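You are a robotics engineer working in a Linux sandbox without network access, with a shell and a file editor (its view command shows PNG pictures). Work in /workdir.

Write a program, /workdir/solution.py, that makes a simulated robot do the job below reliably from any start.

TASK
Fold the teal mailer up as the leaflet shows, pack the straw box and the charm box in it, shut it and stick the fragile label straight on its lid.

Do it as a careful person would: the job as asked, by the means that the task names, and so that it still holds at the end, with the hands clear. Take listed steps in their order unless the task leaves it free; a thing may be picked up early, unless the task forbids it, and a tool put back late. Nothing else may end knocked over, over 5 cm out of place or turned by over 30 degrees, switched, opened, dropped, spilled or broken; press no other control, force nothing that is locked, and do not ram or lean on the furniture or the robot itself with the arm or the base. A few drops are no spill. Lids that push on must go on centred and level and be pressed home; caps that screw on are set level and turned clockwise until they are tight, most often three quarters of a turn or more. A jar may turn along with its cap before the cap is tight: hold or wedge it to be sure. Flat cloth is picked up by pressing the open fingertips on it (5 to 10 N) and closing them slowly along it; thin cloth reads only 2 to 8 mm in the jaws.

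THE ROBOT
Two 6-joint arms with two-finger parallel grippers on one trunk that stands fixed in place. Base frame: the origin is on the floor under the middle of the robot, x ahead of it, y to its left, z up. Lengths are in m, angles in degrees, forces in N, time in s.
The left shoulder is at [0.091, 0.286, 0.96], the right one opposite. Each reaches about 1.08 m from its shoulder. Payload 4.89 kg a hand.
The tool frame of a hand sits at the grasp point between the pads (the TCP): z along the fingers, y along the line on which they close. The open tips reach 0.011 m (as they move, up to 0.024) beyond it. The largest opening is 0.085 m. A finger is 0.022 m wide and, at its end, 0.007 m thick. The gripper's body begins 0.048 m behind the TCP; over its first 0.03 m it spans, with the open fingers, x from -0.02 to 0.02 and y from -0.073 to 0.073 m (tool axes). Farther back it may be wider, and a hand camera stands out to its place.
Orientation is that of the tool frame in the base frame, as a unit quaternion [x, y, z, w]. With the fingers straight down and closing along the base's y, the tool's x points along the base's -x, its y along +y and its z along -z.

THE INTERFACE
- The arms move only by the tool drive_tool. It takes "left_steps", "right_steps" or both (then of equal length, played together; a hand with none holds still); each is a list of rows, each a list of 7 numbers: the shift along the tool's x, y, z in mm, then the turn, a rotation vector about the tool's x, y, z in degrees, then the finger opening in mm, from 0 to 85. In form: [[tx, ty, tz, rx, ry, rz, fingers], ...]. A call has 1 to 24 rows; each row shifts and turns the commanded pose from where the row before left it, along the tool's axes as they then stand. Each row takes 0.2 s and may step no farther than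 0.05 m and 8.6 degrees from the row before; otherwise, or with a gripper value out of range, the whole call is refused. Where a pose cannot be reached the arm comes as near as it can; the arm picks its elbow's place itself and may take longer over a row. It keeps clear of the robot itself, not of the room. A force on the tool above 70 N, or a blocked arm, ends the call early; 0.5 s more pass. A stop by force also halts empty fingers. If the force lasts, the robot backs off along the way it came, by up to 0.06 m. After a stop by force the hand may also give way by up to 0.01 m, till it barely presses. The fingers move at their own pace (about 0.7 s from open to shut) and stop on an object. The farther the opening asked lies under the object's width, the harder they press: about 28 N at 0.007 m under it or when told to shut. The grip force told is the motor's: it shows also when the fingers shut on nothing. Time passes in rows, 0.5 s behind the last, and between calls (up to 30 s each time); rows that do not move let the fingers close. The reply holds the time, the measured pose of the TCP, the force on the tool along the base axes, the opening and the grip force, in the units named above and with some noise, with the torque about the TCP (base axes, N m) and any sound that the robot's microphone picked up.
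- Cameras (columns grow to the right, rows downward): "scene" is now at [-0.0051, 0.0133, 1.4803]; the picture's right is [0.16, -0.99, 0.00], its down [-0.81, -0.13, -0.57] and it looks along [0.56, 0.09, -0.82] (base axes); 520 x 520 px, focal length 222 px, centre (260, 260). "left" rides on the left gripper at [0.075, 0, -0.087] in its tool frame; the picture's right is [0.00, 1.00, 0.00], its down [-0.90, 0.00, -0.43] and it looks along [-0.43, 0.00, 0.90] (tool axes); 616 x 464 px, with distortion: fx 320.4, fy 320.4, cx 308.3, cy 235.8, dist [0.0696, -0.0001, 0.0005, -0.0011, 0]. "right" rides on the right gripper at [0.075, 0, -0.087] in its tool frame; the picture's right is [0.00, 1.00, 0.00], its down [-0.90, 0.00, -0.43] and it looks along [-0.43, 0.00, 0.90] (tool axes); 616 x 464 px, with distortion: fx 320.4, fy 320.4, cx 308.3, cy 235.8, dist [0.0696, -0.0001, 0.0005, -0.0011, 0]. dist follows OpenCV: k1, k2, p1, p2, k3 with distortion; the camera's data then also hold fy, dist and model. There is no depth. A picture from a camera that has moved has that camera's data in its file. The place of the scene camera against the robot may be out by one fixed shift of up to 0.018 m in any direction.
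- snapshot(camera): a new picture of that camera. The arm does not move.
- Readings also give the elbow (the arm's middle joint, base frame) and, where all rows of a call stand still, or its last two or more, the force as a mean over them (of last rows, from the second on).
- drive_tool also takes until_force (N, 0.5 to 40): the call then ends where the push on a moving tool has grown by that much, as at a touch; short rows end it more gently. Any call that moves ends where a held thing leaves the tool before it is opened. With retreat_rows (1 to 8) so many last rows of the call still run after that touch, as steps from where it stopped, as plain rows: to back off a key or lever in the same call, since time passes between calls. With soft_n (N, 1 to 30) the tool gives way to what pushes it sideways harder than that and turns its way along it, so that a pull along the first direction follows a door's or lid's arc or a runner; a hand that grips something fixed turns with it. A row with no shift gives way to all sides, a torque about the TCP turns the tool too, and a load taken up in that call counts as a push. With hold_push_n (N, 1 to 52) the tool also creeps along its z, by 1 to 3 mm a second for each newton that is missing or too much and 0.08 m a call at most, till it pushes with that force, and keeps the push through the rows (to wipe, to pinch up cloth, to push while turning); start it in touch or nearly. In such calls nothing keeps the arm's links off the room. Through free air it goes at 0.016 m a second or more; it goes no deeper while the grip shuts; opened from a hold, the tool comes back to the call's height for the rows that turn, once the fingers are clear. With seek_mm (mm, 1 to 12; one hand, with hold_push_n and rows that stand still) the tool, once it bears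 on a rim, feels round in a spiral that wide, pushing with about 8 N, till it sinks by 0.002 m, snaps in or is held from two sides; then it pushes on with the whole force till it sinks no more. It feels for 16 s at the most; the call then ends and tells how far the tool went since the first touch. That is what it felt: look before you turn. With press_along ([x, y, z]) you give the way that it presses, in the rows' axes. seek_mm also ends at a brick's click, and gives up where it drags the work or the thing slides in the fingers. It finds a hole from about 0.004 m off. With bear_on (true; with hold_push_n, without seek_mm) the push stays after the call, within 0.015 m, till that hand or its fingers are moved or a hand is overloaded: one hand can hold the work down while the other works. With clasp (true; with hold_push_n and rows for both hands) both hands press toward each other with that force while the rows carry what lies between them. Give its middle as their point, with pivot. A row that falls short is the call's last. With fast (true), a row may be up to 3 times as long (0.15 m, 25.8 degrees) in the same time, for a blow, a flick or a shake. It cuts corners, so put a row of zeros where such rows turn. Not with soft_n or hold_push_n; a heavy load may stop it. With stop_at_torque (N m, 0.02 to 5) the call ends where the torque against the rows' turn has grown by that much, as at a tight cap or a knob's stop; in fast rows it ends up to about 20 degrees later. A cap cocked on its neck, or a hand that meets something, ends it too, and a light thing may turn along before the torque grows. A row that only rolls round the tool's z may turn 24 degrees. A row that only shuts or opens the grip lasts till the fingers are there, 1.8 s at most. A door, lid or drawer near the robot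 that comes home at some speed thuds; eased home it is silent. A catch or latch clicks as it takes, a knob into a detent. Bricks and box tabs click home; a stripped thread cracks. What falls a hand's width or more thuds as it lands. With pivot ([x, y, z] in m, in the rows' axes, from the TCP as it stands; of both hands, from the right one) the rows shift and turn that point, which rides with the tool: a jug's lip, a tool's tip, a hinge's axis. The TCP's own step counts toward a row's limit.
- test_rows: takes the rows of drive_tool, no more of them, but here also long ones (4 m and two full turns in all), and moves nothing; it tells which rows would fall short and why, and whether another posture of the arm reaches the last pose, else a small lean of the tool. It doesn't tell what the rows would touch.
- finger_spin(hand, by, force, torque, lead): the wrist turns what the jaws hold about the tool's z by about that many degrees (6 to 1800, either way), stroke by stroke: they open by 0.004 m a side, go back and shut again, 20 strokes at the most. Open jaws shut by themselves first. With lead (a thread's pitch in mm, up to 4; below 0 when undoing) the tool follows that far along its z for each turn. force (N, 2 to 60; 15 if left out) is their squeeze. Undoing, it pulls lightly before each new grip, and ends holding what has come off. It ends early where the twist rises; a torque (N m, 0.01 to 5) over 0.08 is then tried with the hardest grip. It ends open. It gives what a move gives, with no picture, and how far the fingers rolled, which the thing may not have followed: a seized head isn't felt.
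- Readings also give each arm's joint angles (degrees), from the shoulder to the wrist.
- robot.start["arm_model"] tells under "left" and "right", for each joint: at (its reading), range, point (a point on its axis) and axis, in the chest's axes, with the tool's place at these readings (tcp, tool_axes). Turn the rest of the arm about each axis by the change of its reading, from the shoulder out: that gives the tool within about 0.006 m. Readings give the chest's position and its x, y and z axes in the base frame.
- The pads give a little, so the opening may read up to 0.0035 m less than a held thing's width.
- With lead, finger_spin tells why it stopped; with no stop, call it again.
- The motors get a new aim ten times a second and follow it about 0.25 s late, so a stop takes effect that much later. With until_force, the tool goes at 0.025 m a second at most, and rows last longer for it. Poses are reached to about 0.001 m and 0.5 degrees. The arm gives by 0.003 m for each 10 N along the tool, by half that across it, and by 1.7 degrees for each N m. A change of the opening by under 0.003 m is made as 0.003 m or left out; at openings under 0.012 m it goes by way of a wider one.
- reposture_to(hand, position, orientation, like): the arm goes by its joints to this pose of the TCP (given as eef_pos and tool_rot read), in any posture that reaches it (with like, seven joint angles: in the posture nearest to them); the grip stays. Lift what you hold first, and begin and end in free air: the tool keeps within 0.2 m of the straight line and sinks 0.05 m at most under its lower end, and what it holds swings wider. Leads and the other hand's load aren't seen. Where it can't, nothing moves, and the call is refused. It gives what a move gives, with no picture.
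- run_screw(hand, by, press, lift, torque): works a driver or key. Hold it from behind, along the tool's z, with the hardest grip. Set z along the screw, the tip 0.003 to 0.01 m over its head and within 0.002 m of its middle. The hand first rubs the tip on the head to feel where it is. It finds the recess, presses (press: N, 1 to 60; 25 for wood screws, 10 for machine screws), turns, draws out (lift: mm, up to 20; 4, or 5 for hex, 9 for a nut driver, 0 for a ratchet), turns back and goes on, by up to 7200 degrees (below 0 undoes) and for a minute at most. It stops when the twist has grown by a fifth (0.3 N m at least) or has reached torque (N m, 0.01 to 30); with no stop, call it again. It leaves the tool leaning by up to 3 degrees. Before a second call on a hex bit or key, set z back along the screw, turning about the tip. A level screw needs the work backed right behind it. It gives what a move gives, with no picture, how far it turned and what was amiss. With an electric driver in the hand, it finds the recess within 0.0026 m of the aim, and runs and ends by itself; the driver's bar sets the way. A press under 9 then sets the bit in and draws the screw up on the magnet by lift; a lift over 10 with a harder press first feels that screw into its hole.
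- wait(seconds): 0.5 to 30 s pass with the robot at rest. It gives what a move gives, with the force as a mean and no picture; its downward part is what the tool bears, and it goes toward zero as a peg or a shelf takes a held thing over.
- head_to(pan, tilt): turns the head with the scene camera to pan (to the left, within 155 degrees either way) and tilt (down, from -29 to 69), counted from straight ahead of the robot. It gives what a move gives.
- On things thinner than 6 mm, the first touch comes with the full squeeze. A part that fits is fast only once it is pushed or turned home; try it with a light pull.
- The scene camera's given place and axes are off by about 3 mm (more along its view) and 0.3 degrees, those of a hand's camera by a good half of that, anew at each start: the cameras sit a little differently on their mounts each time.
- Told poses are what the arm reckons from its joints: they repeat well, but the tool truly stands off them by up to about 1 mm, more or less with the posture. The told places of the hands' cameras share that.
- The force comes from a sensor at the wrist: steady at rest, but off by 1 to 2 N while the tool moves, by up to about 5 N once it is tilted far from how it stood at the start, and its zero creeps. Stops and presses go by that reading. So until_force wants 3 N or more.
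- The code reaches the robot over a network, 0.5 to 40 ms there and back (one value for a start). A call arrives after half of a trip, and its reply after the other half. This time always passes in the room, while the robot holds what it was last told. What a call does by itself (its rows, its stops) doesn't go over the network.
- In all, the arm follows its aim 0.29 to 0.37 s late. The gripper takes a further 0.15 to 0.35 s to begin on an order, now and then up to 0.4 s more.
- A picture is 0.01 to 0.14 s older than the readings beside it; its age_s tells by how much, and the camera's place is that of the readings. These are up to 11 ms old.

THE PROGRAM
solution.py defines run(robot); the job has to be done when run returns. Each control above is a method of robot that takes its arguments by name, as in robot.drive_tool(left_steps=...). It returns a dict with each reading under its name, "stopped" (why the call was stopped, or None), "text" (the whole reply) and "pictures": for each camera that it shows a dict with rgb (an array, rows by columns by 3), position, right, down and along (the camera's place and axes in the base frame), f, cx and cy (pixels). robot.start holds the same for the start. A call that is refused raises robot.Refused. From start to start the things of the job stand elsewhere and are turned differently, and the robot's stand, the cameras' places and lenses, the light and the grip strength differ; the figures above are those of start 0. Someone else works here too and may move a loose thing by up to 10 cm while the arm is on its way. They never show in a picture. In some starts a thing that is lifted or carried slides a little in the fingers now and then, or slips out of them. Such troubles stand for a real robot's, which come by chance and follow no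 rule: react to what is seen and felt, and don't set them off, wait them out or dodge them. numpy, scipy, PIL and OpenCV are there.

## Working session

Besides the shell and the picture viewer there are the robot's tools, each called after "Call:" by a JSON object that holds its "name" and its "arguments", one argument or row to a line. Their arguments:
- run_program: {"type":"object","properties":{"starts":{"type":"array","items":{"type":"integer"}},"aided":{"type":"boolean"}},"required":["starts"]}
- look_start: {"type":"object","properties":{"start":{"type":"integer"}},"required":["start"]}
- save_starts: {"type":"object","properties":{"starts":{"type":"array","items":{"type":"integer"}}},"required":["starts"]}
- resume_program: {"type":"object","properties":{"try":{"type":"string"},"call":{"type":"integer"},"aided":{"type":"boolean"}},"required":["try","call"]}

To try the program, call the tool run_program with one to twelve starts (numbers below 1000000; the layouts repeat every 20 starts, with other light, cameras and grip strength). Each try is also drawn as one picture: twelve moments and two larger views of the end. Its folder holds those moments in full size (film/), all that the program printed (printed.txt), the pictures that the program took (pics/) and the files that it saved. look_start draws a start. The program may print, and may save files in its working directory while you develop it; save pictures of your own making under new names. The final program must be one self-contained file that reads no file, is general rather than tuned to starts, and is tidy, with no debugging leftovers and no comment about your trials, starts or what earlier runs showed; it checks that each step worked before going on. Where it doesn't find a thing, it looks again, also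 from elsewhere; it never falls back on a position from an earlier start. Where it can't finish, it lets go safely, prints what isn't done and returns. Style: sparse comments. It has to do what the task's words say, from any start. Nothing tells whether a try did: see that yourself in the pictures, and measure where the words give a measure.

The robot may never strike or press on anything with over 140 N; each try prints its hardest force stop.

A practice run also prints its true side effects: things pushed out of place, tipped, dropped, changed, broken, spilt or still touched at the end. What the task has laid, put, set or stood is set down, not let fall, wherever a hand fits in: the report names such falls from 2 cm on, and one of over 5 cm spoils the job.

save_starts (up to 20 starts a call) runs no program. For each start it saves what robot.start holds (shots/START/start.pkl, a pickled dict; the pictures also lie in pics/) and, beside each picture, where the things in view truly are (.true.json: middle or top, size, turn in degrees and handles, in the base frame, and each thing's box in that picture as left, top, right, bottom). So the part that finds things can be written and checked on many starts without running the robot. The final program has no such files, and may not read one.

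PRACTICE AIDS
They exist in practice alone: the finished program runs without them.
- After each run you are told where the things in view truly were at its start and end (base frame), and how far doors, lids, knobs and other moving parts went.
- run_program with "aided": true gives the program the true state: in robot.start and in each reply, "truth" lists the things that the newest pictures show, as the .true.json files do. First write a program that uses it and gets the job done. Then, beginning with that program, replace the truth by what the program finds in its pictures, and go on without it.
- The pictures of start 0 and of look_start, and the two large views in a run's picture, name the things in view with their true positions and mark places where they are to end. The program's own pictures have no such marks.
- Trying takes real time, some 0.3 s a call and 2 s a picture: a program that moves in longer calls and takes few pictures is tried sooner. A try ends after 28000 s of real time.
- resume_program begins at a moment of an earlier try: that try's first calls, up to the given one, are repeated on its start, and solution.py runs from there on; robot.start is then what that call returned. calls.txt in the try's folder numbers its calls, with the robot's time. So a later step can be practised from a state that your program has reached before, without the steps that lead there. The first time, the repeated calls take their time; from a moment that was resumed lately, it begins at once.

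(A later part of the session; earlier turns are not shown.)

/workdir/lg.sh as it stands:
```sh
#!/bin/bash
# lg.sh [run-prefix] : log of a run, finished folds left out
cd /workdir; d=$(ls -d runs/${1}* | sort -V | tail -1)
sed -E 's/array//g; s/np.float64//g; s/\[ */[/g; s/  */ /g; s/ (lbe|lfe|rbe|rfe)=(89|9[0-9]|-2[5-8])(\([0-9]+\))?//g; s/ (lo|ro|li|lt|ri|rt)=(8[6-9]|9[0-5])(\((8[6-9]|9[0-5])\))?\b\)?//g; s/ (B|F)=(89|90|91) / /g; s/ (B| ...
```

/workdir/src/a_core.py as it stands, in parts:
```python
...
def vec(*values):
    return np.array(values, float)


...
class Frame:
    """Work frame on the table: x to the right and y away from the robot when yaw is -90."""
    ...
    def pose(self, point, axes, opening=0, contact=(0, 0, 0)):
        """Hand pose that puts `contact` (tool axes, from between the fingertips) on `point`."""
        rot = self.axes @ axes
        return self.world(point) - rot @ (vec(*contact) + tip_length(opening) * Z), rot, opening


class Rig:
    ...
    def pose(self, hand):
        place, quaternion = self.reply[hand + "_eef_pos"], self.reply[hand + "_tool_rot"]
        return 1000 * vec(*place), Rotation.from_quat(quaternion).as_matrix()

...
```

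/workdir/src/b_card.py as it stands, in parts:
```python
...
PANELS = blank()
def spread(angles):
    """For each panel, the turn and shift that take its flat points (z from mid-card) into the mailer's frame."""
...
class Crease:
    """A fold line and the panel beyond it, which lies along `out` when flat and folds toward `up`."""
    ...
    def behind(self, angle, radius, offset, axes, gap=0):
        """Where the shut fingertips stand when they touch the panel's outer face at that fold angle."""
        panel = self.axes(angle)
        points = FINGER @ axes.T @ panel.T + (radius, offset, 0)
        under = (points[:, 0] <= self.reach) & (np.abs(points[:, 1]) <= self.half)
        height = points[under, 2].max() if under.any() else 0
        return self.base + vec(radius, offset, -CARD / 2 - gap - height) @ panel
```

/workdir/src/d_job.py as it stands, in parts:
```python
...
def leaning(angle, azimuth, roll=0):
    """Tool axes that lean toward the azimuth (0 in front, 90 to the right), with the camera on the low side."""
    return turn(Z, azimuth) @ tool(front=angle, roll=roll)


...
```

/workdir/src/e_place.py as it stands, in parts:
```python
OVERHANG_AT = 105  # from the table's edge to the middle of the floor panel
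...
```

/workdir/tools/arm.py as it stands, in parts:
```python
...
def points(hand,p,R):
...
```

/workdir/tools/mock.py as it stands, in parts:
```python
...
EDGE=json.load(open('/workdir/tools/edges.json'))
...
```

```bash
cd /workdir; ./lg.sh 092 | head -135; cat runs/091_start95/calls.txt | sed -n 40,100p | cut -c1-150
```

```text
#1 survey:772 | l[-230 55 240][0 1 0] w0.0/26 r[250 55 240][1 1 0] w0.0/26 | [10 14 1] -7 t0 
#5 slide:858 | l[-182 -86 110][0 1 0] w0.0/26 r[181 86 110][1 0 1] w0.0/26 | [-1 1 3] 
#6 slide:859 | l[-182 -86 59][0 1 0] w0.0/26 r[182 86 60][1 1 1] w0.0/26 | [-1 1 3] 
#9 LOOK slide:861 moved [-0.1 -0.1] 0.2 err [-1 2 3] -1 t0 sup ['196/196', '53/53', '54/55'] 0.6s | 
#10 slide:866 | l[-182 -85 5][1 0 0] w0.0/26 r[182 85 6][0 1 1] w0.0/26 | [-1 2 3] -1 t0 
#11 slide:874 | l[-182 -85 2][0 -1 6] w0.0/26 r[182 85 2][1 0 5] w0.0/26 | [-1 2 3] -1 t0 
#12 slide:878 | l[-178 -81 2][-2 -3 6] w0.0/26 r[178 81 2][3 4 4] w0.0/26 | [-1 2 3] -1 t0 
#13 slide:882 | l[-195 -150 2][-1 4 7] w0.0/26 r[140 49 1][4 4 5] w0.0/25 | [-28 -41 4] 3 t0 
#14 slide:883 | l[-200 -157 110][0 1 0] w0.0/26 r[143 53 110][1 0 0] w0.0/26 | [-28 -41 4] 3 t0 
#15 park:667 | l[-204 -55 200][2 2 0] w0.0/26 r[206 -55 201][1 1 0] w0.0/25 | [-5 5 2] -3 t0 
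#18 LOOK bring_to_edge:1541 moved [-4.5 5.2] -2.5 err [0 -1 2] sup ['249/251', '180/185', '179/184'] 0.7s | F=-3 lbe=-2(0) lo=-2(0)
#22 calibrate:898 | l[-150 40 170][0 0 0] w0.0/26 r[151 41 170][1 1 1] w0.0/26 | [0 -1 2] 
#25 calibrate:898 | l[-150 20 170][0 1 0] w0.0/25 r[151 20 170][0 1 1] w0.0/26 | [0 -1 2] 
#28 calibrate:898 | l[-190 -40 170][1 1 0] w0.0/25 r[190 -40 170][0 0 0] w0.0/25 | [0 -1 2] 
#31 park:667 | l[-205 -55 199][2 1 1] w0.0/25 r[205 -54 200][1 1 1] w0.0/26 | [0 -1 2] 
#32 break_back:930 | l[-25 97 120][2 1 2] w34.7/0 r[30 -148 102][1 1 2] w0.0/26 | [1 0 2] 
#33 hold:705 | l[25 97 13][1 2 2] w34.7/0 r[31 -147 102][1 0 2] w0.0/26 | [1 0 2] 
#34 hold:710 | l[26 98 8][-3 -1 19] w36.3/3 r[30 -148 102][1 0 2] w0.0/27 | [1 0 2] 
#35 hold:712 | l[26 97 8][1 2 25] w35.9/3 r[31 -148 102][1 0 2] w0.0/26 | [1 0 2] 
#36 break_back:932 | l[26 97 8][2 1 25] w35.9/3 r[31 -148 11][0 0 2] w0.0/26 | [1 0 2] 
#37 break_back:933 | l[26 97 8][2 2 25] w35.9/3 r[30 -148 -18][1 1 2] w0.0/26 | [1 0 2] 
#38 break_back:934 | l[26 97 8][2 1 27] w36.3/3 r[31 -35 159][0 -1 1] w0.0/22 | [1 34 59] -0 t60 B=60 F=5 lo=2 ro=2
#39 wait | l[26 97 8][2 1 27] w36.3/4 r[31 -35 159][0 -1 1] w0.0/22 | [1 34 59] -0 t60 B=60 F=5 lo=2 ro=2
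#40 break_back:936 | l[26 97 8][2 1 26] w36.3/4 r[206 -55 201][0 0 0] w0.0/26 | [1 7 31] -0 t26 B=26 lo=2 ro=2
#41 let_go:726 | l[25 97 148][2 1 2] w40.6/0 r[205 -55 200][0 0 1] w0.0/26 | [1 7 31] -0 t26 B=26
#42 park:667 | l[-205 -55 200][2 2 1] w0.0/24 r[205 -55 200][0 0 1] w0.0/26 | [1 7 31] -0 t26 
#43 hold_floor:945 | l[-205 -55 200][2 2 1] w0.0/24 r[75 -45 160][2 0 3] w19.9/0 | [1 7 31] -0 t26 B=26
#44 hold:705 | l[-205 -55 200][2 1 1] w0.0/24 r[75 -46 16][1 -1 2] w19.9/0 | [1 0 1] B=25
#45 hold:710 | l[-205 -55 200][2 1 1] w0.0/24 r[75 -45 10][5 -3 13] w19.9/0 | [1 1 1] B=25
#46 hold:712 | l[-205 -56 200][2 1 1] w0.0/24 r[75 -45 10][1 -2 20] w19.9/0 | [1 1 1] B=25
#49 LOOK fold_to:1536 moved [0. 1.3] 0.3 err [0 -1 1] -1 t0 sup ['194/197', '143/148', '46/58'] 1.0s | B=23(25) lw=2
#50 raise_back:960 | l[-220 169 200][2 2 2] w0.0/24 r[75 -47 10][2 -2 20] w19.9/0 | [0 -1 1] -1 t0 B=25
#51 raise_back:961 | l[-88 297 28][-12 20 11] w0.0/24 r[77 -50 10][7 -12 23] w20.7/2 | [14 -6 1] -6 t0 B=22 lw=7 L=4
#52 raise_back:962 | l[-75 -68 167][2 3 3] w0.0/24 r[76 -48 10][5 -5 22] w20.3/1 | [14 -4 1] -6 t0 B=26
#53 wait | l[-75 -68 167][3 3 3] w0.0/24 r[76 -48 10][4 -4 22] w20.3/1 | [14 -3 1] -6 t0 B=26
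#54 raise_back:964 | l[-205 -55 200][2 1 1] w0.0/24 r[75 -48 10][4 -4 22] w20.3/2 | [14 -3 1] -6 t0 B=26
#55 let_go:726 | l[-205 -55 200][1 1 1] w0.0/24 r[75 -48 151][1 0 1] w25.4/0 | [14 -3 2] -6 t0 B=26
#56 park:667 | l[-205 -56 200][1 1 1] w0.0/24 r[206 -54 200][1 0 0] w0.0/23 | [14 -3 2] -6 t0 
#59 LOOK fold_to:1536 moved [13.2 -3.3] -5.6 err [0 0 2] sup ['249/254', '150/157', '149/156'] 1.2s | B=25 F=-4(1)
#60 hold_floor:945 | l[-212 -74 200][1 1 1] w0.0/24 r[75 -46 160][2 0 3] w19.9/0 | [0 0 2] B=26
#61 hold:705 | l[-212 -74 200][1 2 1] w0.0/23 r[75 -46 16][2 0 3] w19.9/0 | [0 0 2] B=26
#62 hold:710 | l[-212 -74 200][1 2 1] w0.0/23 r[74 -45 10][3 -4 15] w19.9/0 | [-1 1 1] B=26
#63 hold:712 | l[-212 -74 200][1 1 1] w0.0/24 r[74 -45 10][3 -2 21] w19.9/0 | [-1 1 1] B=26
#64 raise_back:960 | l[-219 169 200][2 2 1] w0.0/24 r[74 -45 10][3 -3 21] w19.9/0 | [-1 1 1] B=26
#65 raise_back:961 | l[-81 293 31][1 5 4] w0.0/25 r[75 -45 10][3 -3 21] w19.9/0 | [0 0 1] B=19 L=-2
#66 raise_back:962 | l[-75 -68 168][2 4 4] w0.0/24 r[75 -45 10][4 -2 20] w19.9/1 | [1 1 2] -1 t0 B=126 L=8 T=2
#67 wait | l[-75 -68 168][2 4 4] w0.0/24 r[75 -45 10][4 -2 20] w19.9/1 | [1 1 1] -1 t0 B=126 L=8 T=2
#68 raise_back:964 | l[-204 -56 200][1 1 1] w0.0/23 r[75 -45 10][3 -2 20] w19.9/1 | [1 1 1] -1 t0 B=67
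#69 let_go:726 | l[-204 -54 201][1 2 2] w0.0/24 r[76 -46 151][1 0 2] w25.4/0 | [1 1 1] -1 t0 B=67
#70 park:667 | l[-205 -56 201][1 2 2] w0.0/24 r[206 -54 200][1 1 0] w0.0/25 | [1 1 1] -1 t0 
#73 LOOK fold_to:1536 moved [0.3 1.6] -0.7 err [1 0 1] sup ['250/255', '128/133', '128/132'] 1.2s | B=69(67) F=-4(1) lw=-2
#74 fold_front:974 | l[-19 -1 140][1 2 2] w0.0/23 r[28 -149 122][1 1 2] w0.0/24 | [1 0 1] B=67
#75 hold:705 | l[11 27 14][1 2 1] w0.0/24 r[28 -148 122][0 1 2] w0.0/24 | [1 0 1] B=67
#76 hold:710 | l[12 28 8][-3 -4 23] w0.0/22 r[28 -149 123][1 1 2] w0.0/25 | [1 1 1] B=66
#77 hold:712 | l[12 28 8][0 6 26] w0.0/22 r[28 -149 123][0 0 2] w0.0/24 | [1 1 1] B=66
#78 fold_front:976 | l[12 28 8][0 5 27] w0.0/22 r[28 -148 12][0 1 2] w0.0/25 | [1 1 1] B=66
#79 fold_front:977 | l[12 28 8][0 6 26] w0.0/22 r[28 -149 -18][0 1 2] w0.0/25 | [1 1 1] B=66
#80 fold_front:978 | l[12 28 8][0 6 26] w0.0/22 r[61 -48 36][-1 -3 4] w0.0/22 | [1 1 1] B=66 F=126
#81 fold_front:979 | l[12 28 8][0 6 26] w0.0/22 r[61 -40 29][1 -6 8] w0.0/22 | [1 1 1] B=66 F=138 lfe=-6 rfe=-6
#82 wait | l[12 28 8][0 6 26] w0.0/22 r[61 -40 29][1 -5 7] w0.0/22 | [2 1 1] B=66 F=139 lfe=-8 rfe=-8
#83 fold_front:981 | l[12 28 8][0 5 26] w0.0/22 r[205 -54 201][1 1 1] w0.0/25 | [2 1 1] B=66 F=81
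#84 let_go:726 | l[10 27 149][1 2 1] w0.0/24 r[205 -54 200][1 1 1] w0.0/25 | [1 0 1] B=66 F=81
#85 park:667 | l[-204 -56 201][2 2 2] w0.0/24 r[205 -54 200][1 0 1] w0.0/25 | [1 0 1] 
#88 LOOK fold_to:1536 moved [0.6 -0.4] 0.1 err [0 0 1] sup ['285/292', '107/110', '110/113'] 2.0s | B=68(66) F=83(81) lw=-2
#89 fold_back:996 | l[-239 201 231][2 3 2] w0.0/24 r[222 -10 150][1 1 1] w71.0/0 | [0 0 1] F=81
#90 hold:705 | l[-239 201 231][2 3 2] w0.0/25 r[220 0 9][1 1 1] w71.0/0 | [0 0 1] B=66 F=81
#91 hold:710 | l[-239 201 231][2 3 2] w0.0/24 r[220 1 3][4 -3 23] w72.5/11 | [0 0 2] B=66 F=81
#92 hold:712 | l[-239 201 231][2 3 2] w0.0/24 r[220 1 3][0 -1 27] w72.5/12 | [0 0 2] B=66 F=81
#93 fold_back:998 | l[-77 201 180][1 3 3] w0.0/24 r[220 1 3][1 -1 26] w72.5/12 | [0 0 2] 
#95 fold_back:1000 | l[0 40 48][1 1 3] w0.0/23 r[220 1 3][0 -1 27] w72.9/12 | [0 2 1] B=132 F=81
#96 fold_back:1001 | l[1 24 38][1 10 28] w0.0/22 r[220 0 3][1 -1 26] w72.5/11 | [0 -3 1] 1 t0 B=145 F=81 lbe=-15 rbe=-15
#97 wait | l[1 18 27][0 0 10] w0.0/22 r[220 0 3][1 -1 26] w72.5/11 | [0 -3 1] 1 t0 B=157 F=78 lbe=-60 L=-2 rbe=-60
#99 fold_back:1004 | l[-205 -55 200][1 2 1] w0.0/24 r[220 0 3][0 -1 26] w72.5/11 | [0 -3 2] 1 t0
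#100 let_go:726 | l[-204 -55 200][1 2 1] w0.0/24 r[220 0 145][1 1 -1] w75.7/0 | [0 -3 1] 1 t0 L=2
#101 park:667 | l[-204 -55 200][1 1 1] w0.0/23 r[205 -55 200][1 0 0] w0.0/25 | [0 -3 1] 1 t0 
#104 LOOK fold_to:1536 moved [-0. -3.4] 0.9 err [0 1 1] sup ['290/297', '120/121', '122/124'] 1.7s | B=95 F=79 L=-0(2) rw=-2(0)
#105 pinch:717 | l[-44 -76 47][2 1 2] w44.1/0 r[204 -54 200][1 1 1] w0.0/25 | [0 1 1] B=92 F=77 L=2
#106 pinch:718 | l[-44 -74 38][1 2 2] w44.1/0 r[204 -55 200][1 1 1] w0.0/25 | [0 1 1] B=92 F=77 L=2
#107 pinch:720 | l[-43 -73 37][2 -1 13] w2.7/28 r[204 -55 200][1 1 0] w0.0/25 | [0 0 2] B=92 F=80
#108 hold_front:1022 | l[-43 -66 38][1 -1 12] w2.7/27 r[204 -55 200][1 1 0] w0.0/26 | [0 0 1] B=92
#109 fold_ear:1039 | l[-43 -66 38][1 0 12] w2.7/27 r[143 -97 32][1 1 1] w0.0/26 | [0 0 1] B=92
#110 fold_ear:1047 | l[-44 -65 38][2 0 12] w3.1/27 r[61 -39 32][1 2 0] w0.0/25 | [0 1 2] B=92 rfe=164
#111 wait | l[-44 -66 38][1 1 11] w2.7/27 r[61 -39 32][1 2 0] w0.0/25 | [0 0 1] B=92 rfe=163
#112 fold_ear:1050 | l[-44 -66 38][0 0 12] w2.7/27 r[204 0 199][1 0 0] w0.0/25 | [0 0 1]
#115 LOOK fold_to:1536 moved [-0.9 0.2] -0.3 err [1 0 1] sup ['218/222', '0/6', '117/124'] 1.5s | B=93(91) F=93(91) rw=-2(0)
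#116 fold_ear:1045 | l[-42 -66 38][1 1 11] w2.7/27 r[120 125 17][1 0 1] w0.0/25 | [1 0 1]
#117 fold_ear:1047 | l[-42 -66 38][2 1 11] w2.7/27 r[55 43 15][1 0 1] w0.0/25 | [1 0 1] B=86 rbe=167
#118 wait | l[-42 -66 38][1 1 11] w2.7/28 r[55 43 15][1 0 1] w0.0/25 | [1 0 1] B=85 rbe=166
#119 fold_ear:1050 | l[-42 -66 38][1 1 11] w2.7/27 r[204 0 200][0 1 1] w0.0/25 | [1 0 1] B=84
#122 LOOK fold_to:1536 moved [0.2 0.4] -0.1 err [1 -1 1] sup ['228/231', '0/6', '117/122'] 1.4s | B=86 F=93(91)
#123 let_go:726 | l[-43 -67 153][1 2 2] w35.9/0 r[204 0 199][1 1 0] w0.0/25 | [1 -1 1] B=84 F=82
#124 park:667 | l[-204 -54 201][2 1 1] w0.0/26 r[205 -55 199][1 1 0] w0.0/25 | [1 -1 1]
#125 wait | l[-204 -54 201][2 2 1] w0.0/25 r[205 -55 199][0 1 0] w0.0/26 | [1 -1 1]
#125 RESYNC left [0.8 -0.8 1. ] 0.4
#128 LOOK hold_front:1015 moved [0.3 -1.5] 0.3 err [0 1 1] sup ['290/295', '117/119', '114/118'] 1.2s | B=86 F=84
#129 pinch:717 | l[-205 -52 201][2 1 1] w0.0/26 r[45 -72 47][1 1 1] w43.7/0 | [0 1 1] B=84 F=82
#130 pinch:718 | l[-205 -52 201][2 1 2] w0.0/26 r[45 -71 36][1 0 0] w43.7/0 | [0 1 1] B=84 F=82
#131 pinch:720 | l[-205 -52 201][2 1 1] w0.0/26 r[45 -71 36][2 -1 10] w2.7/27 | [0 0 1] B=84 F=84
#132 hold_front:1022 | l[-205 -52 201][2 1 1] w0.0/26 r[45 -66 37][2 0 10] w2.7/27 | [0 0 1] B=84
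#133 fold_ear:1039 | l[-144 -97 31][1 1 1] w0.0/26 r[45 -66 37][2 0 9] w2.7/27 | [0 0 1] B=84
#134 fold_ear:1047 | l[-61 -38 32][0 1 -1] w0.0/26 r[45 -66 37][2 0 8] w2.7/27 | [0 1 1] B=84 lfe=163
#135 wait | l[-61 -38 32][0 1 -1] w0.0/25 r[45 -66 37][2 0 9] w2.7/27 | [0 0 1] B=84 lfe=163
#136 fold_ear:1050 | l[-205 0 200][0 1 0] w0.0/26 r[45 -66 37][2 0 9] w2.7/27 | [0 0 1] B=84
#139 LOOK fold_to:1536 moved [0.3 -0. ] 0.3 err [0 0 2] sup ['204/222', '122/124', '19/22'] 1.4s | B=86(84) F=93(91) lw=-2(-0)
#140 fold_ear:1045 | l[-121 126 18][1 2 2] w0.0/26 r[44 -66 37][1 0 9] w2.7/27 | [0 0 1] B=84
#141 fold_ear:1047 | l[-56 44 16][1 1 0] w0.0/26 r[44 -66 37][0 0 9] w2.7/27 | [0 0 2] 1 t0 B=87 lbe=168
#142 wait | l[-56 44 16][1 1 0] w0.0/26 r[44 -66 36][2 0 8] w2.7/27 | [0 0 1] 1 t0 B=86 lbe=167
#143 fold_ear:1050 | l[-205 0 200][2 1 1] w0.0/26 r[44 -66 36][2 0 8] w2.7/27 | [0 0 1] 1 t0 B=85
#146 LOOK fold_to:1536 moved [-0.2 0.1] 0.1 err [0 0 1] sup ['202/219', '117/121', '17/20'] 1.4s | B=85 F=93(91)
#147 pry:1105 | l[-262 -56 4][-1 0 0] w0.0/26 r[44 -67 36][2 0 8] w2.7/27 | [0 0 1] B=85
#148 pry:1107 | l[-261 -56 0][-1 0 3] w0.0/26 r[44 -67 36][2 0 8] w2.7/27 | [0 0 1] B=85
#149 pry:1110 | l[-252 -55 0][-12 0 2] w0.0/22 r[46 -66 36][8 0 9] w2.7/27 | [2 0 1] -1 t0 B=85
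#150 pry:1116 | l[-251 -55 0][-14 3 2] w0.0/23 r[47 -66 36][10 -1 9] w2.7/27 | [3 0 2] -1 t0 B=85
#151 pry:1116 | l[-251 -55 0][-15 1 2] w0.0/22 r[47 -66 36][12 0 9] w2.7/27 | [3 0 1] -1 t0 B=85
#152 pry:1118 | l[-225 -55 52][-13 -1 13] w0.0/22 r[47 -66 36][12 0 8] w2.7/27 | [3 0 2] -1 t0 B=85 li=49 lt=6
#153 wait | l[-225 -55 52][-12 -1 13] w0.0/22 r[47 -66 36][12 0 10] w2.7/27 | [3 0 2] -1 t0 B=85 li=51 lt=4
#154 pry:1120 | l[-205 -55 200][2 1 1] w0.0/26 r[45 -66 36][4 1 7] w2.7/28 | [1 0 1] -1 t0 B=84
#157 LOOK fold_to:1536 moved [0.9 0. ] 0.1 err [1 0 1] -1 t0 sup ['202/219', '105/114', '27/30'] 0.8s | B=85 li=29(51) lt=0(4)
#158 pinch:717 | l[-59 84 262][1 2 1] w45.6/0 r[43 -66 36][3 1 7] w2.7/27 | [0 0 1] -1 t0 B=84
#159 pinch:718 | l[-40 81 222][1 2 2] w45.6/0 r[43 -66 36][3 1 8] w2.7/27 | [0 0 1] -1 t0 B=84
#160 pinch:720 | l[-40 82 221][2 2 10] w2.7/26 r[43 -66 36][2 1 7] w2.7/27 | [0 0 1] -1 t0 B=85
#161 set_back:1078 | l[-40 67 222][1 2 1] w2.7/26 r[43 -66 36][4 1 7] w2.7/28 | [0 0 1] -1 t0
#162 wait | l[-40 67 222][2 2 1] w2.7/27 r[43 -66 36][3 1 8] w2.7/27 | [0 0 1] -1 t0
#163 let_go:726 | l[-200 -1 290][2 2 1] w44.9/0 r[43 -66 36][4 1 6] w2.7/27 | [0 0 1] -1 t0
#164 park:667 | l[-205 -56 200][2 1 1] w0.0/24 r[43 -66 36][2 0 7] w2.7/27 | [0 0 1] -1 t0
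#167 LOOK square_back:1574 moved [-0.7 0.1] 0.0 err [0 0 2] -1 t0 sup ['199/216', '106/112', '29/32'] 0.7s | li=29
#168 roll_side:1164 | l[-249 -42 35][2 3 2] w0.0/24 r[44 -66 36][2 0 9] w2.7/27 | [0 0 2] li=25
#169 roll_side:1165 | l[-235 -42 4][1 2 2] w0.0/24 r[44 -66 36][3 1 6] w2.7/27 | [0 0 1] li=25
#170 roll_side:1169 | l[-80 -5 108][1 3 4] w0.0/23 r[44 -66 36][1 1 8] w3.1/27 | [1 1 1] -1 t0 li=49 lo=80 lt=11
#171 roll_side:1169 | l[-102 -5 86][0 2 3] w0.0/24 r[44 -66 36][3 1 8] w2.7/27 | [1 0 1] -1 t0 li=27 lt=2
#172 roll_side:1170 | l[-112 -5 74][2 3 4] w30.8/0 r[44 -66 36][4 1 7] w2.7/27 | [1 0 1] -1 t0 li=31 lt=5
#173 roll_side:1176 | l[-99 -5 64][-1 4 7] w28.9/1 r[44 -66 36][3 1 7] w2.7/27 | [1 0 1] -1 t0 li=50 lt=34
 >> 174 stopped in row 8 (left hand): the held thing left the tool; the commanded pose is now the measured one
#175 roll_side:1176 | l[-100 -5 54][1 2 5] w20.7/1 r[44 -66 36][1 1 5] w2.7/27 | [1 0 1] -1 t0 li=41
#175 roll_side:1176 | l[-100 -5 54][1 2 5] w20.7/1 r[44 -66 36][1 1 5] w2.7/27 | [1 0 1] -1 t0 li=41
40 57.5 s drive_tool
41 59.9 s drive_tool
42 62.1 s drive_tool
43 64.2 s drive_tool
44 65.8 s drive_tool
45 67.0 s drive_tool
46 67.8 s drive_tool
47 67.8 s snapshot
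48 67.9 s snapshot
49 68.0 s snapshot
50 70.5 s drive_tool
51 73.7 s drive_tool
52 77.9 s drive_tool
53 83.4 s wait
54 88.9 s drive_tool
55 90.7 s drive_tool
56 93.6 s drive_tool
57 93.6 s snapshot
58 93.7 s snapshot
59 93.7 s snapshot
60 96.8 s drive_tool
61 98.5 s drive_tool
62 99.7 s drive_tool
63 100.5 s drive_tool
64 102.5 s drive_tool
65 105.8 s drive_tool
66 110.7 s drive_tool
67 116.2 s wait
68 120.8 s drive_tool
69 122.6 s drive_tool
70 125.5 s drive_tool
71 125.5 s snapshot
72 125.6 s snapshot
73 125.7 s snapshot
74 128.8 s drive_tool
75 130.4 s drive_tool
76 131.6 s drive_tool
77 132.5 s drive_tool
78 134.5 s drive_tool
79 137.7 s drive_tool
80 141.7 s drive_tool
81 147.2 s wait
82 152.0 s drive_tool
83 153.8 s drive_tool
84 155.9 s drive_tool
85 155.9 s snapshot
86 156.0 s snapshot
87 156.0 s snapshot
88 159.3 s drive_tool
89 160.9 s drive_tool
90 162.1 s drive_tool
91 162.9 s drive_tool
92 165.2 s drive_tool
93 168.4 s drive_tool
94 172.4 s drive_tool
95 178.0 s wait
96 183.5 s drive_tool
97 185.3 s drive_tool
98 188.2 s drive_tool
99 188.2 s snapshot
100 188.3 s snapshot
```

```bash
cd /workdir; for d in $(ls -d runs/08[0-9]_* runs/07[5-9]_* | sort -V); do [ -f $d/log.txt ] && ./lg.sh ${d#runs/} | awk -v d=$d '/raise_back/{n++; if(n==1){l=prev} if(n==2){print d, substr(l, index(l,"|")), "==>", $0}} {prev=$0}' | cut -c1-200; done
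```

```text
runs/077_start41 | B=24 ==> #52 raise_back:906 | l[-86 297 30][-16 18 9] w0.0/25 r[77 -48 10][5 -10 21] w20.9/2 | [15 -3 1] -5 t0 B=22 lw=6 L=4
runs/077_start42 | B=25 ==> #52 raise_back:906 | l[-82 293 30][-3 0 1] w0.0/31 r[74 -46 11][0 -4 20] w19.8/1 | [1 -1 1] B=19 L=-2
runs/077_start44 | B=25 F=2 ==> #73 raise_back:906 | l[-80 294 31][-2 3 3] w0.0/24 r[75 -46 10][-1 -3 25] w20.0/1 | [0 -1 1] B=20 L=-2
runs/077_start45 | B=26 ==> #52 raise_back:906 | l[-81 292 34][-1 2 1] w0.0/21 r[74 -46 10][1 -1 17] w19.9/0 | [1 0 1] B=20
runs/077_start48 | B=25 lw=2 ==> #82 raise_back:906 | l[-81 295 32][-4 7 0] w0.0/29 r[74 -47 10][3 -4 20] w20.5/1 | [0 -2 1] B=21
runs/077_start49 | B=25 ==> #85 raise_back:906 | l[-81 293 30][0 4 1] w0.0/33 r[74 -46 10][1 0 21] w20.0/1 | [1 -1 1] -1 t0 B=19 L=-2
runs/078_start46 | B=26 ==> #50 raise_back:915 | l[-81 293 33][-5 3 2] w0.0/23 r[75 -46 10][1 -1 17] w20.1/1 | [2 -1 0] -1 t0 B=21
runs/078_start50 | B=26 lw=2 ==> #51 raise_back:915 | l[-81 293 35][-4 6 3] w0.0/23 r[75 -46 9][0 -4 22] w20.0/1 | [1 -1 1] B=21
runs/078_start52 | B=24 lw=2 ==> #51 raise_back:915 | l[-87 296 33][-14 18 8] w0.0/36 r[75 -50 10][6 -10 23] w20.5/2 | [12 -7 1] -5 t0 B=22 lw=7 L=5
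runs/078_start54 | B=26 F=2 ==> #52 raise_back:915 | l[-82 294 35][-3 3 2] w0.0/20 r[74 -47 10][2 -3 19] w20.0/0 | [-1 -2 1] -1 t0 B=21
runs/078_start55 | B=26 ==> #51 raise_back:915 | l[-82 294 35][-4 4 1] w0.0/20 r[75 -47 10][2 -4 18] w20.0/1 | [1 -1 1] B=21
runs/078_start56 | B=26 ==> #51 raise_back:915 | l[-82 293 34][-2 0 2] w0.0/32 r[75 -47 10][2 -2 21] w20.0/0 | [0 -1 1] B=20
runs/078_start57 | B=24 lw=2 ==> #50 raise_back:915 | l[-87 296 30][-13 13 7] w0.0/27 r[75 -48 10][5 -10 20] w20.6/2 | [16 -5 1] -5 t0 B=24 lw=5 L=2
runs/078_start59 | B=26 ==> #83 raise_back:915 | l[-82 294 35][-6 6 2] w0.0/23 r[74 -47 10][2 -4 20] w20.4/1 | [0 -2 1] -1 t0 B=21
runs/083_start60 | B=26 ==> #52 raise_back:941 | l[-83 293 34][-3 5 0] w0.0/21 r[74 -47 10][6 -5 17] w20.4/1 | [2 -2 1] B=21
runs/083_start62 | B=24(25) lw=2 ==> #50 raise_back:941 | l[-81 295 27][-3 3 1] w0.0/15 r[74 -47 10][1 -5 18] w20.0/0 | [1 -2 1] B=19 L=-2
runs/083_start63 | B=24(25) ==> #51 raise_back:941 | l[-86 297 29][-12 14 8] w0.0/25 r[76 -49 10][3 -7 22] w20.9/1 | [13 -8 1] -6 t0 B=23 lw=6 L=3
runs/083_start64 | B=25 ==> #52 raise_back:941 | l[-82 294 29][-2 2 2] w0.0/35 r[74 -48 9][1 -4 23] w20.0/0 | [1 -1 1] -1 t0 B=19 L=-2
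runs/083_start65 | B=26 F=2 L=-2 ro=2 ==> #53 raise_back:941 | l[-81 293 36][-4 3 0] w0.0/20 r[75 -47 10][-1 -1 19] w20.0/0 | [0 1 1] -1 t0 B=21
runs/083_start66 | B=26 ==> #51 raise_back:941 | l[-82 294 36][-6 4 2] w0.0/33 r[74 -48 10][3 -5 22] w20.0/1 | [0 -1 1] B=22
runs/083_start67 | B=26 lw=2 ==> #52 raise_back:941 | l[-81 294 33][-2 3 1] w0.0/30 r[74 -48 10][1 -3 19] w19.9/1 | [0 -2 0] -1 t0 B=21
runs/083_start68 | B=25 ==> #51 raise_back:941 | l[-82 294 31][-3 2 1] w0.0/19 r[74 -46 10][-1 -2 15] w20.4/0 | [0 -1 1] -1 t0 B=19 L=-2
runs/083_start69 | B=25 lw=2 ==> #66 raise_back:941 | l[-81 293 30][-2 1 1] w0.0/31 r[74 -47 10][4 0 18] w20.1/0 | [3 -1 1] -1 t0 B=19 L=-2
runs/083_start70 | B=26 F=2 lo=2 lw=2 ==> #53 raise_back:941 | l[-81 293 35][-3 3 0] w0.0/36 r[74 -47 10][1 -4 20] w20.0/0 | [-1 -1 1] B=21
runs/083_start71 | B=24 ==> #50 raise_back:941 | l[-81 294 27][-1 1 1] w0.0/21 r[75 -46 10][1 -1 21] w20.4/1 | [0 -1 1] B=18 L=-3
runs/086_start61 | B=24 rbe=-2(0) ==> #51 raise_back:946 | l[-87 296 32][-18 17 7] w0.0/17 r[77 -50 10][6 -11 20] w21.3/2 | [15 -6 1] -5 t0 B=24 lw=5 L=2
runs/086_start70 | B=25 lw=2 ==> #54 raise_back:946 | l[-81 293 31][-4 3 1] w0.0/35 r[74 -47 10][2 -4 19] w20.0/0 | [0 -1 1] B=20 L=-2
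runs/086_start72 | B=26 ==> #53 raise_back:946 | l[-82 294 35][-8 6 4] w0.0/17 r[75 -47 10][0 -1 16] w20.4/1 | [0 -1 1] -1 t0 B=22
runs/086_start73 | B=25 ==> #54 raise_back:946 | l[-82 293 29][-2 -1 1] w0.0/20 r[75 -47 10][7 -3 17] w20.4/1 | [2 -2 1] -1 t0 B=19 L=-2
runs/086_start74 | B=25 ==> #52 raise_back:946 | l[-82 294 32][-4 6 1] w0.0/25 r[75 -47 10][0 -4 20] w20.3/1 | [1 -1 0] B=21
runs/086_start75 | B=27 lfe=2(0) ==> #53 raise_back:946 | l[-83 293 37][-4 3 -1] w0.0/33 r[76 -46 10][2 -3 17] w20.0/1 | [1 -1 1] B=22
runs/086_start76 | B=27(25) lfe=2(0) L=-2 ==> #54 raise_back:946 | l[-82 292 39][-6 7 5] w0.0/31 r[75 -46 9][2 -1 22] w20.0/1 | [1 -1 1] B=22
runs/086_start77 | B=24 ==> #55 raise_back:946 | l[-82 294 28][-3 8 3] w0.0/18 r[74 -47 10][1 -4 18] w20.3/1 | [-1 -2 1] B=19 L=-2
runs/086_start78 | B=25 ==> #53 raise_back:946 | l[-82 294 33][-5 5 2] w0.0/29 r[75 -48 10][1 -5 20] w20.0/0 | [1 -2 1] -1 t0 B=21
runs/086_start79 | B=26 ==> #54 raise_back:946 | l[-82 294 38][-5 5 2] w0.0/17 r[75 -47 10][1 -5 20] w20.4/1 | [1 0 1] B=22
runs/087_start74 | B=25 ==> #51 raise_back:946 | l[-83 294 30][-3 5 1] w0.0/21 r[75 -47 10][1 -5 20] w19.9/0 | [0 -1 0] -1 t0 B=20 L=-2
runs/087_start80 | B=25 F=2 lw=2 ==> #52 raise_back:946 | l[-81 293 32][-3 0 5] w0.0/28 r[74 -46 9][3 -5 20] w20.4/2 | [0 -1 1] B=19 L=-2
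runs/087_start81 | B=25 ==> #53 raise_back:946 | l[-82 293 33][-1 2 -2] w0.0/27 r[74 -46 10][1 -5 18] w20.5/1 | [-1 -2 1] B=20
runs/087_start82 | B=26 lw=2 ==> #51 raise_back:946 | l[-83 293 33][-6 2 1] w0.0/32 r[74 -46 10][0 -3 22] w20.3/1 | [2 0 1] -1 t0 B=21
runs/087_start83 | B=25 lw=2 ==> #85 raise_back:946 | l[-81 293 30][-3 2 1] w0.0/23 r[75 -49 10][1 -2 19] w20.4/1 | [0 -2 1] -1 t0 B=19 L=-2
runs/087_start84 | B=25 ==> #55 raise_back:946 | l[-81 293 33][-3 0 -1] w0.0/16 r[74 -46 10][-1 -3 18] w20.3/0 | [0 -2 1] -1 t0 B=20
runs/087_start85 | B=23(25) lw=2 rbe=-2(0) ro=-2(0) ==> #52 raise_back:946 | l[-87 297 27][-15 16 7] w0.0/34 r[76 -50 10][5 -12 19] w20.3/2 | [14 -6 1] -5 t0 B=22 lw=5 L=3
runs/087_start86 | B=24 ==> #52 raise_back:946 | l[-81 294 28][0 2 2] w0.0/29 r[75 -46 10][1 -2 15] w19.9/0 | [0 0 1] -1 t0 B=18 L=-2
runs/087_start87 | B=26 lw=2 ==> #54 raise_back:946 | l[-81 292 33][-5 3 2] w0.0/18 r[73 -47 10][-1 -5 21] w19.9/0 | [0 -1 2] B=20
runs/087_start88 | B=27(26) ==> #53 raise_back:946 | l[-83 292 41][-6 2 -1] w0.0/17 r[75 -47 10][1 -1 17] w20.0/0 | [0 -1 1] B=24
runs/087_start89 | B=26 ==> #53 raise_back:946 | l[-81 294 33][-2 4 0] w0.0/24 r[75 -47 10][2 -4 19] w20.3/0 | [0 0 1] -1 t0 B=20
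runs/087_start90 | B=24 ==> #52 raise_back:946 | l[-81 293 28][-3 3 1] w0.0/34 r[74 -46 10][3 -3 21] w20.0/1 | [1 -2 1] -1 t0 B=18 L=-2
```

```bash
cd /workdir; cat tools/mock.py | head -120; ls shots | head -30
```

```text
"""dry run of all stages after the slide: reach, arm-arm gap and clearance to the loose things, per layout"""
import sys,traceback; sys.path.insert(0,'/workdir/tools')
exec(open('/workdir/tools/lib.py').read())
for f in ('d_job.py','e_place.py','f_fold.py','g_pack.py','h_main.py'): exec(compile(open('/workdir/src/'+f).read(),f,'exec'))
import arm
EDGE=json.load(open('/workdir/tools/edges.json'))
def handpts(o):
    P=[]
    for L,hx,hy in ((0,11,o/2+4),(22,11,o/2+8),(32,11,o/2+12),(43,14,o*0.62+21),(63,16,(o*0.62+21+62+o/7)/2),(87,20,62+o/7),(100,20,max(40,o*0.88))):
        P+=[(a*hx,b*hy,-L) for a in (-1,0,1) for b in (-1,-.5,0,.5,1)]
    P+=[(38*cos(a),38*sin(a),-L) for a in range(0,360,30) for L in (110,130,160,190)]
    P+=[(x,y,-L) for x in (-55,) for y in (-20,20) for L in (106,150)]
    P+=[(x,y,-L) for x in (66,100) for y in (-20,0,20) for L in (105,140)]
    return np.array(P,float)
def boxdist(P,f,lo,hi):
    q=f.local(P); d=np.maximum(lo-q,q-hi); return np.linalg.norm(np.maximum(d,0),axis=1)+np.minimum(d.max(1),0)
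class R: 
    start={}
def dry(s,dx=0,dy=0):
    T=truth(s); log=[]
    for h in HANDS: R.start.update({h+'_eef_pos':[.5,-.2*SIGN[h],1],h+'_tool_rot':[0,1,0,0],h+'_gripper_width':0,h+'_gripper_force':8,h+'_ft_force':[0,0,0],'text':'','stopped':None})
    job=Job(R); rig=job.rig; job.edge=EDGE[s]; m=T['teal mailer']
    job.card=Card(Frame((*1000*vec(*m['centre'][:2]),740),m['yaw']),{})
    for n in THINGS:
        t=T[n if n!='label' else 'fragile label']; job.things[n]=Frame((*1000*vec(*t['centre'][:2]),740+75*(n=='label')),t['yaw'])
    w=working_place(job); job.card=Card(Frame(w.origin+(dx,dy,0),-90),{}); home=dict(job.things); hint={h:0 for h in HANDS}
    rig.aim={h:job.frame.pose(*perch(h)) for h in HANDS}
    rig.pose=lambda h: rig.aim[h][:2]; rig.opening=lambda h: max(rig.aim[h][2],hint[h]); rig.wait=lambda *a,**k:None
    rig.force=lambda h: vec(0,0,0)
    h0=Job.hold; job.hold=lambda h,p,a,o,f,**k: h0(job,h,p,a,o,0,above=k.get('above',40))
    def move(paths,step=40,twist=8,carrying=False,**o):
        paths={h:p if isinstance(p,list) else [p] for h,p in paths.items()}; st=rig._steps(paths,min(step,20),twist)
        names=[f.name for f in traceback.extract_stack() if f.name not in ('go','drive','move','grip','ensure','attempt','<lambda>','dry','<module>','fold_to','pinch','hold','carry','park','let_go')]
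        for k in range(1,len(next(iter(st.values())))):
            for h in st: rig.aim[h]=st[h][k]
            log.append((names[-1] if names else '?',dict(rig.aim),list(st),dict(job.things)))
        if 'move_box' in names and cur[0]: hint['left']=GRASPS[cur[0]][1]
        elif 'roll_side' in names or 'seat_side' in names: hint[list(st)[0]]=9.7; rig.clicks+=('seat_side' in names)*2
        if 'shut' in names: rig.tip=lambda h: job.frame.world((0,0,66))
        return True
    rig.move=move; cur=[None]
    p0=Job.pinch
    def pinch(h,way,th): hint[h]=th; p0(job,h,way,th)
    job.pinch=pinch
    def look(e=None,*a,**k):
        job.card=Card(job.frame,{**job.card.angles,**{j:v[0] for j,v in (e or {}).items()},**job.locked}); return [None]*3
    job.look=look; job.view=lambda *a:None
    G=globals()
    def spot_(job,name,views):
        cur[0]=name
        if any(f.name=='peek' for f in traceback.extract_stack()): job.things[name]=Frame(job.frame.world((0,36 if name=='straw box' else -17,3)),-90)
        return job.things[name]
    G['spot']=spot_; G['locate']=lambda *a,**k: job.frame
    if 'patch' in G: patch(job)
    for name,stage in STAGES[2:]:
        try: stage(job)
        except Failed as e: print('  fail',name,e)
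    worst={}
    def note(k,tag,v):
        if v<worst.get((k,tag),1e9): worst[k,tag]=v
    for i,(tag,aim,moving,things) in enumerate(log):
        A={h:arm.points(h,aim[h][0],aim[h][1]) for h in HANDS}
        for h in moving:
            note('reach',tag,-1 if A[h] is None else 815-A[h]['D'])
            if A[h]: k=unit(A[h]['w']-A[h]['w2']); note('roll',tag,175-abs(np.degrees(np.arctan2(k@aim[h][1][:,1],-k@aim[h][1][:,0]))))
            p,r,o=aim[h]; P=p+r[:,2]*tip_length(o)+handpts(o)@r.T
            if tag not in ('peel',): note('feeder',tag,boxdist(P,home['label'],vec(-60,-45,-75),vec(60,97,0)).min())
            for n in ('straw box','charm box'):
                if things[n] is home[n] and tag not in ('move_box','lower'): sz=vec(*THINGS[n][1]); note('box',tag,boxdist(P,home[n],sz*(-.5,-.5,0),sz*(.5,.5,1)).min())
        if i%3==0 and A['left'] and A['right']: note('arms',tag,arm.gap(A['left'],A['right'])[0])
    return w,worst
LIM=dict(reach=25,feeder=25,box=20,arms=15,roll=10)
if __name__=='__main__':
    for s in [int(a) for a in sys.argv[1:]] or range(20):
        w,worst=dry(s)
        print(s,w.origin[:2].round(),'; '.join('%s %s %.0f'%(k,t,v) for (k,t),v in worst.items() if v<LIM[k]))
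0
1
10
11
12
13
14
15
16
17
18
19
2
3
4
5
6
7
8
9
```

```bash
cd /workdir; cat > /tmp/wing.py <<'E'
import sys; sys.argv=['x']; __name__='m'
exec(open('/workdir/tools/mock.py').read())
def dense(o=0):
    prof=[(0,11,3.8),(2,11,7.5),(22,11,7.5),(30,11,11),(42,14,20),(63,16,41),(84,20,62),(90,20,62),(100,20,40)]
    P=[]
    for L in np.arange(0,100.1,2):
        hx,hy=(np.interp(L,[p[0] for p in prof],[p[i] for p in prof]) for i in (1,2))
        P+=[(a*hx,b*hy,-L) for a in np.linspace(-1,1,7) for b in np.linspace(-1,1,31)]
    return np.array(P)
H=dense()
def wing(B):
    rot,sh=spread({'back':B})['left wing']; out=np.array(PANELS['left wing'][3],np.float32)
    g=[(x,y,0) for x in range(-156,-96,2) for y in range(130,258,2) if cv2.pointPolygonTest(out,(x,y),False)>=0]
    return np.array(g)@rot.T+sh
from scipy.spatial import cKDTree
crease=Crease((0,66.5,1.5),Y,253,93)
def at(angle,az,radius=226,off=82,gap=3,lean=45):
    axes=leaning(lean,-az); return crease.behind(angle,radius,-off,axes,gap),axes
print(max(EDGE),sorted(EDGE))
for az in (62,70,76,82,90):
  for radius in (226,231):
    row=[]
    for d in (8,6,4.5,3):
        p,ax=at(25-d,az,radius); T=cKDTree(wing(25))
        row.append(min(T.query(p+vec(dx,0,0)+H@ax.T)[0].min() for dx in (-45,-30,-15,0))-1.5)
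    rr=[]
    for yy in (-60,0,60):
        f=Frame((max(EDGE)+OVERHANG_AT+8,yy,740),-90); p,ax=at(19,az,radius)
        A=[arm.points('left',*f.pose(p+s,ax,0)[:2]) for s in (vec(-90,0,70),vec(-45,0,0),0*X)]
        rr.append(min(-1 if a is None else 815-a['D'] for a in A))
    print(az,radius,np.round(row,1),'reach',np.round(rr))
E
python3 /tmp/wing.py
```

```text
570 [370, 420, 420, 420, 420, 470, 470, 470, 470, 520, 520, 520, 520, 520, 520, 520, 520, 570, 570, 570]
62 226 [-1.3 -1.  -0.8  0.6] reach [52. 68. 81.]
62 231 [-1.  -0.8 -1.   3.8] reach [47. 64. 76.]
70 226 [-1.4 -0.3  2.3  5.8] reach [37. 53. 64.]
70 231 [-0.9  1.5  5.6  9.7] reach [33. 48. 59.]
76 226 [-0.9  3.1  7.2 11.1] reach [24. 39. 49.]
76 231 [ 1.   6.9 11.  15.1] reach [20. 34. 44.]
82 226 [ 3.4  8.7 12.3 16. ] reach [ 9. 23. 32.]
82 231 [ 7.3 12.6 16.3 20.1] reach [ 5. 18. 27.]
90 226 [13.1 17.5 20.4 23.6] reach [-1. -1.  4.]
90 231 [17.5 21.7 24.7 28. ] reach [-1 -1 -1]
```

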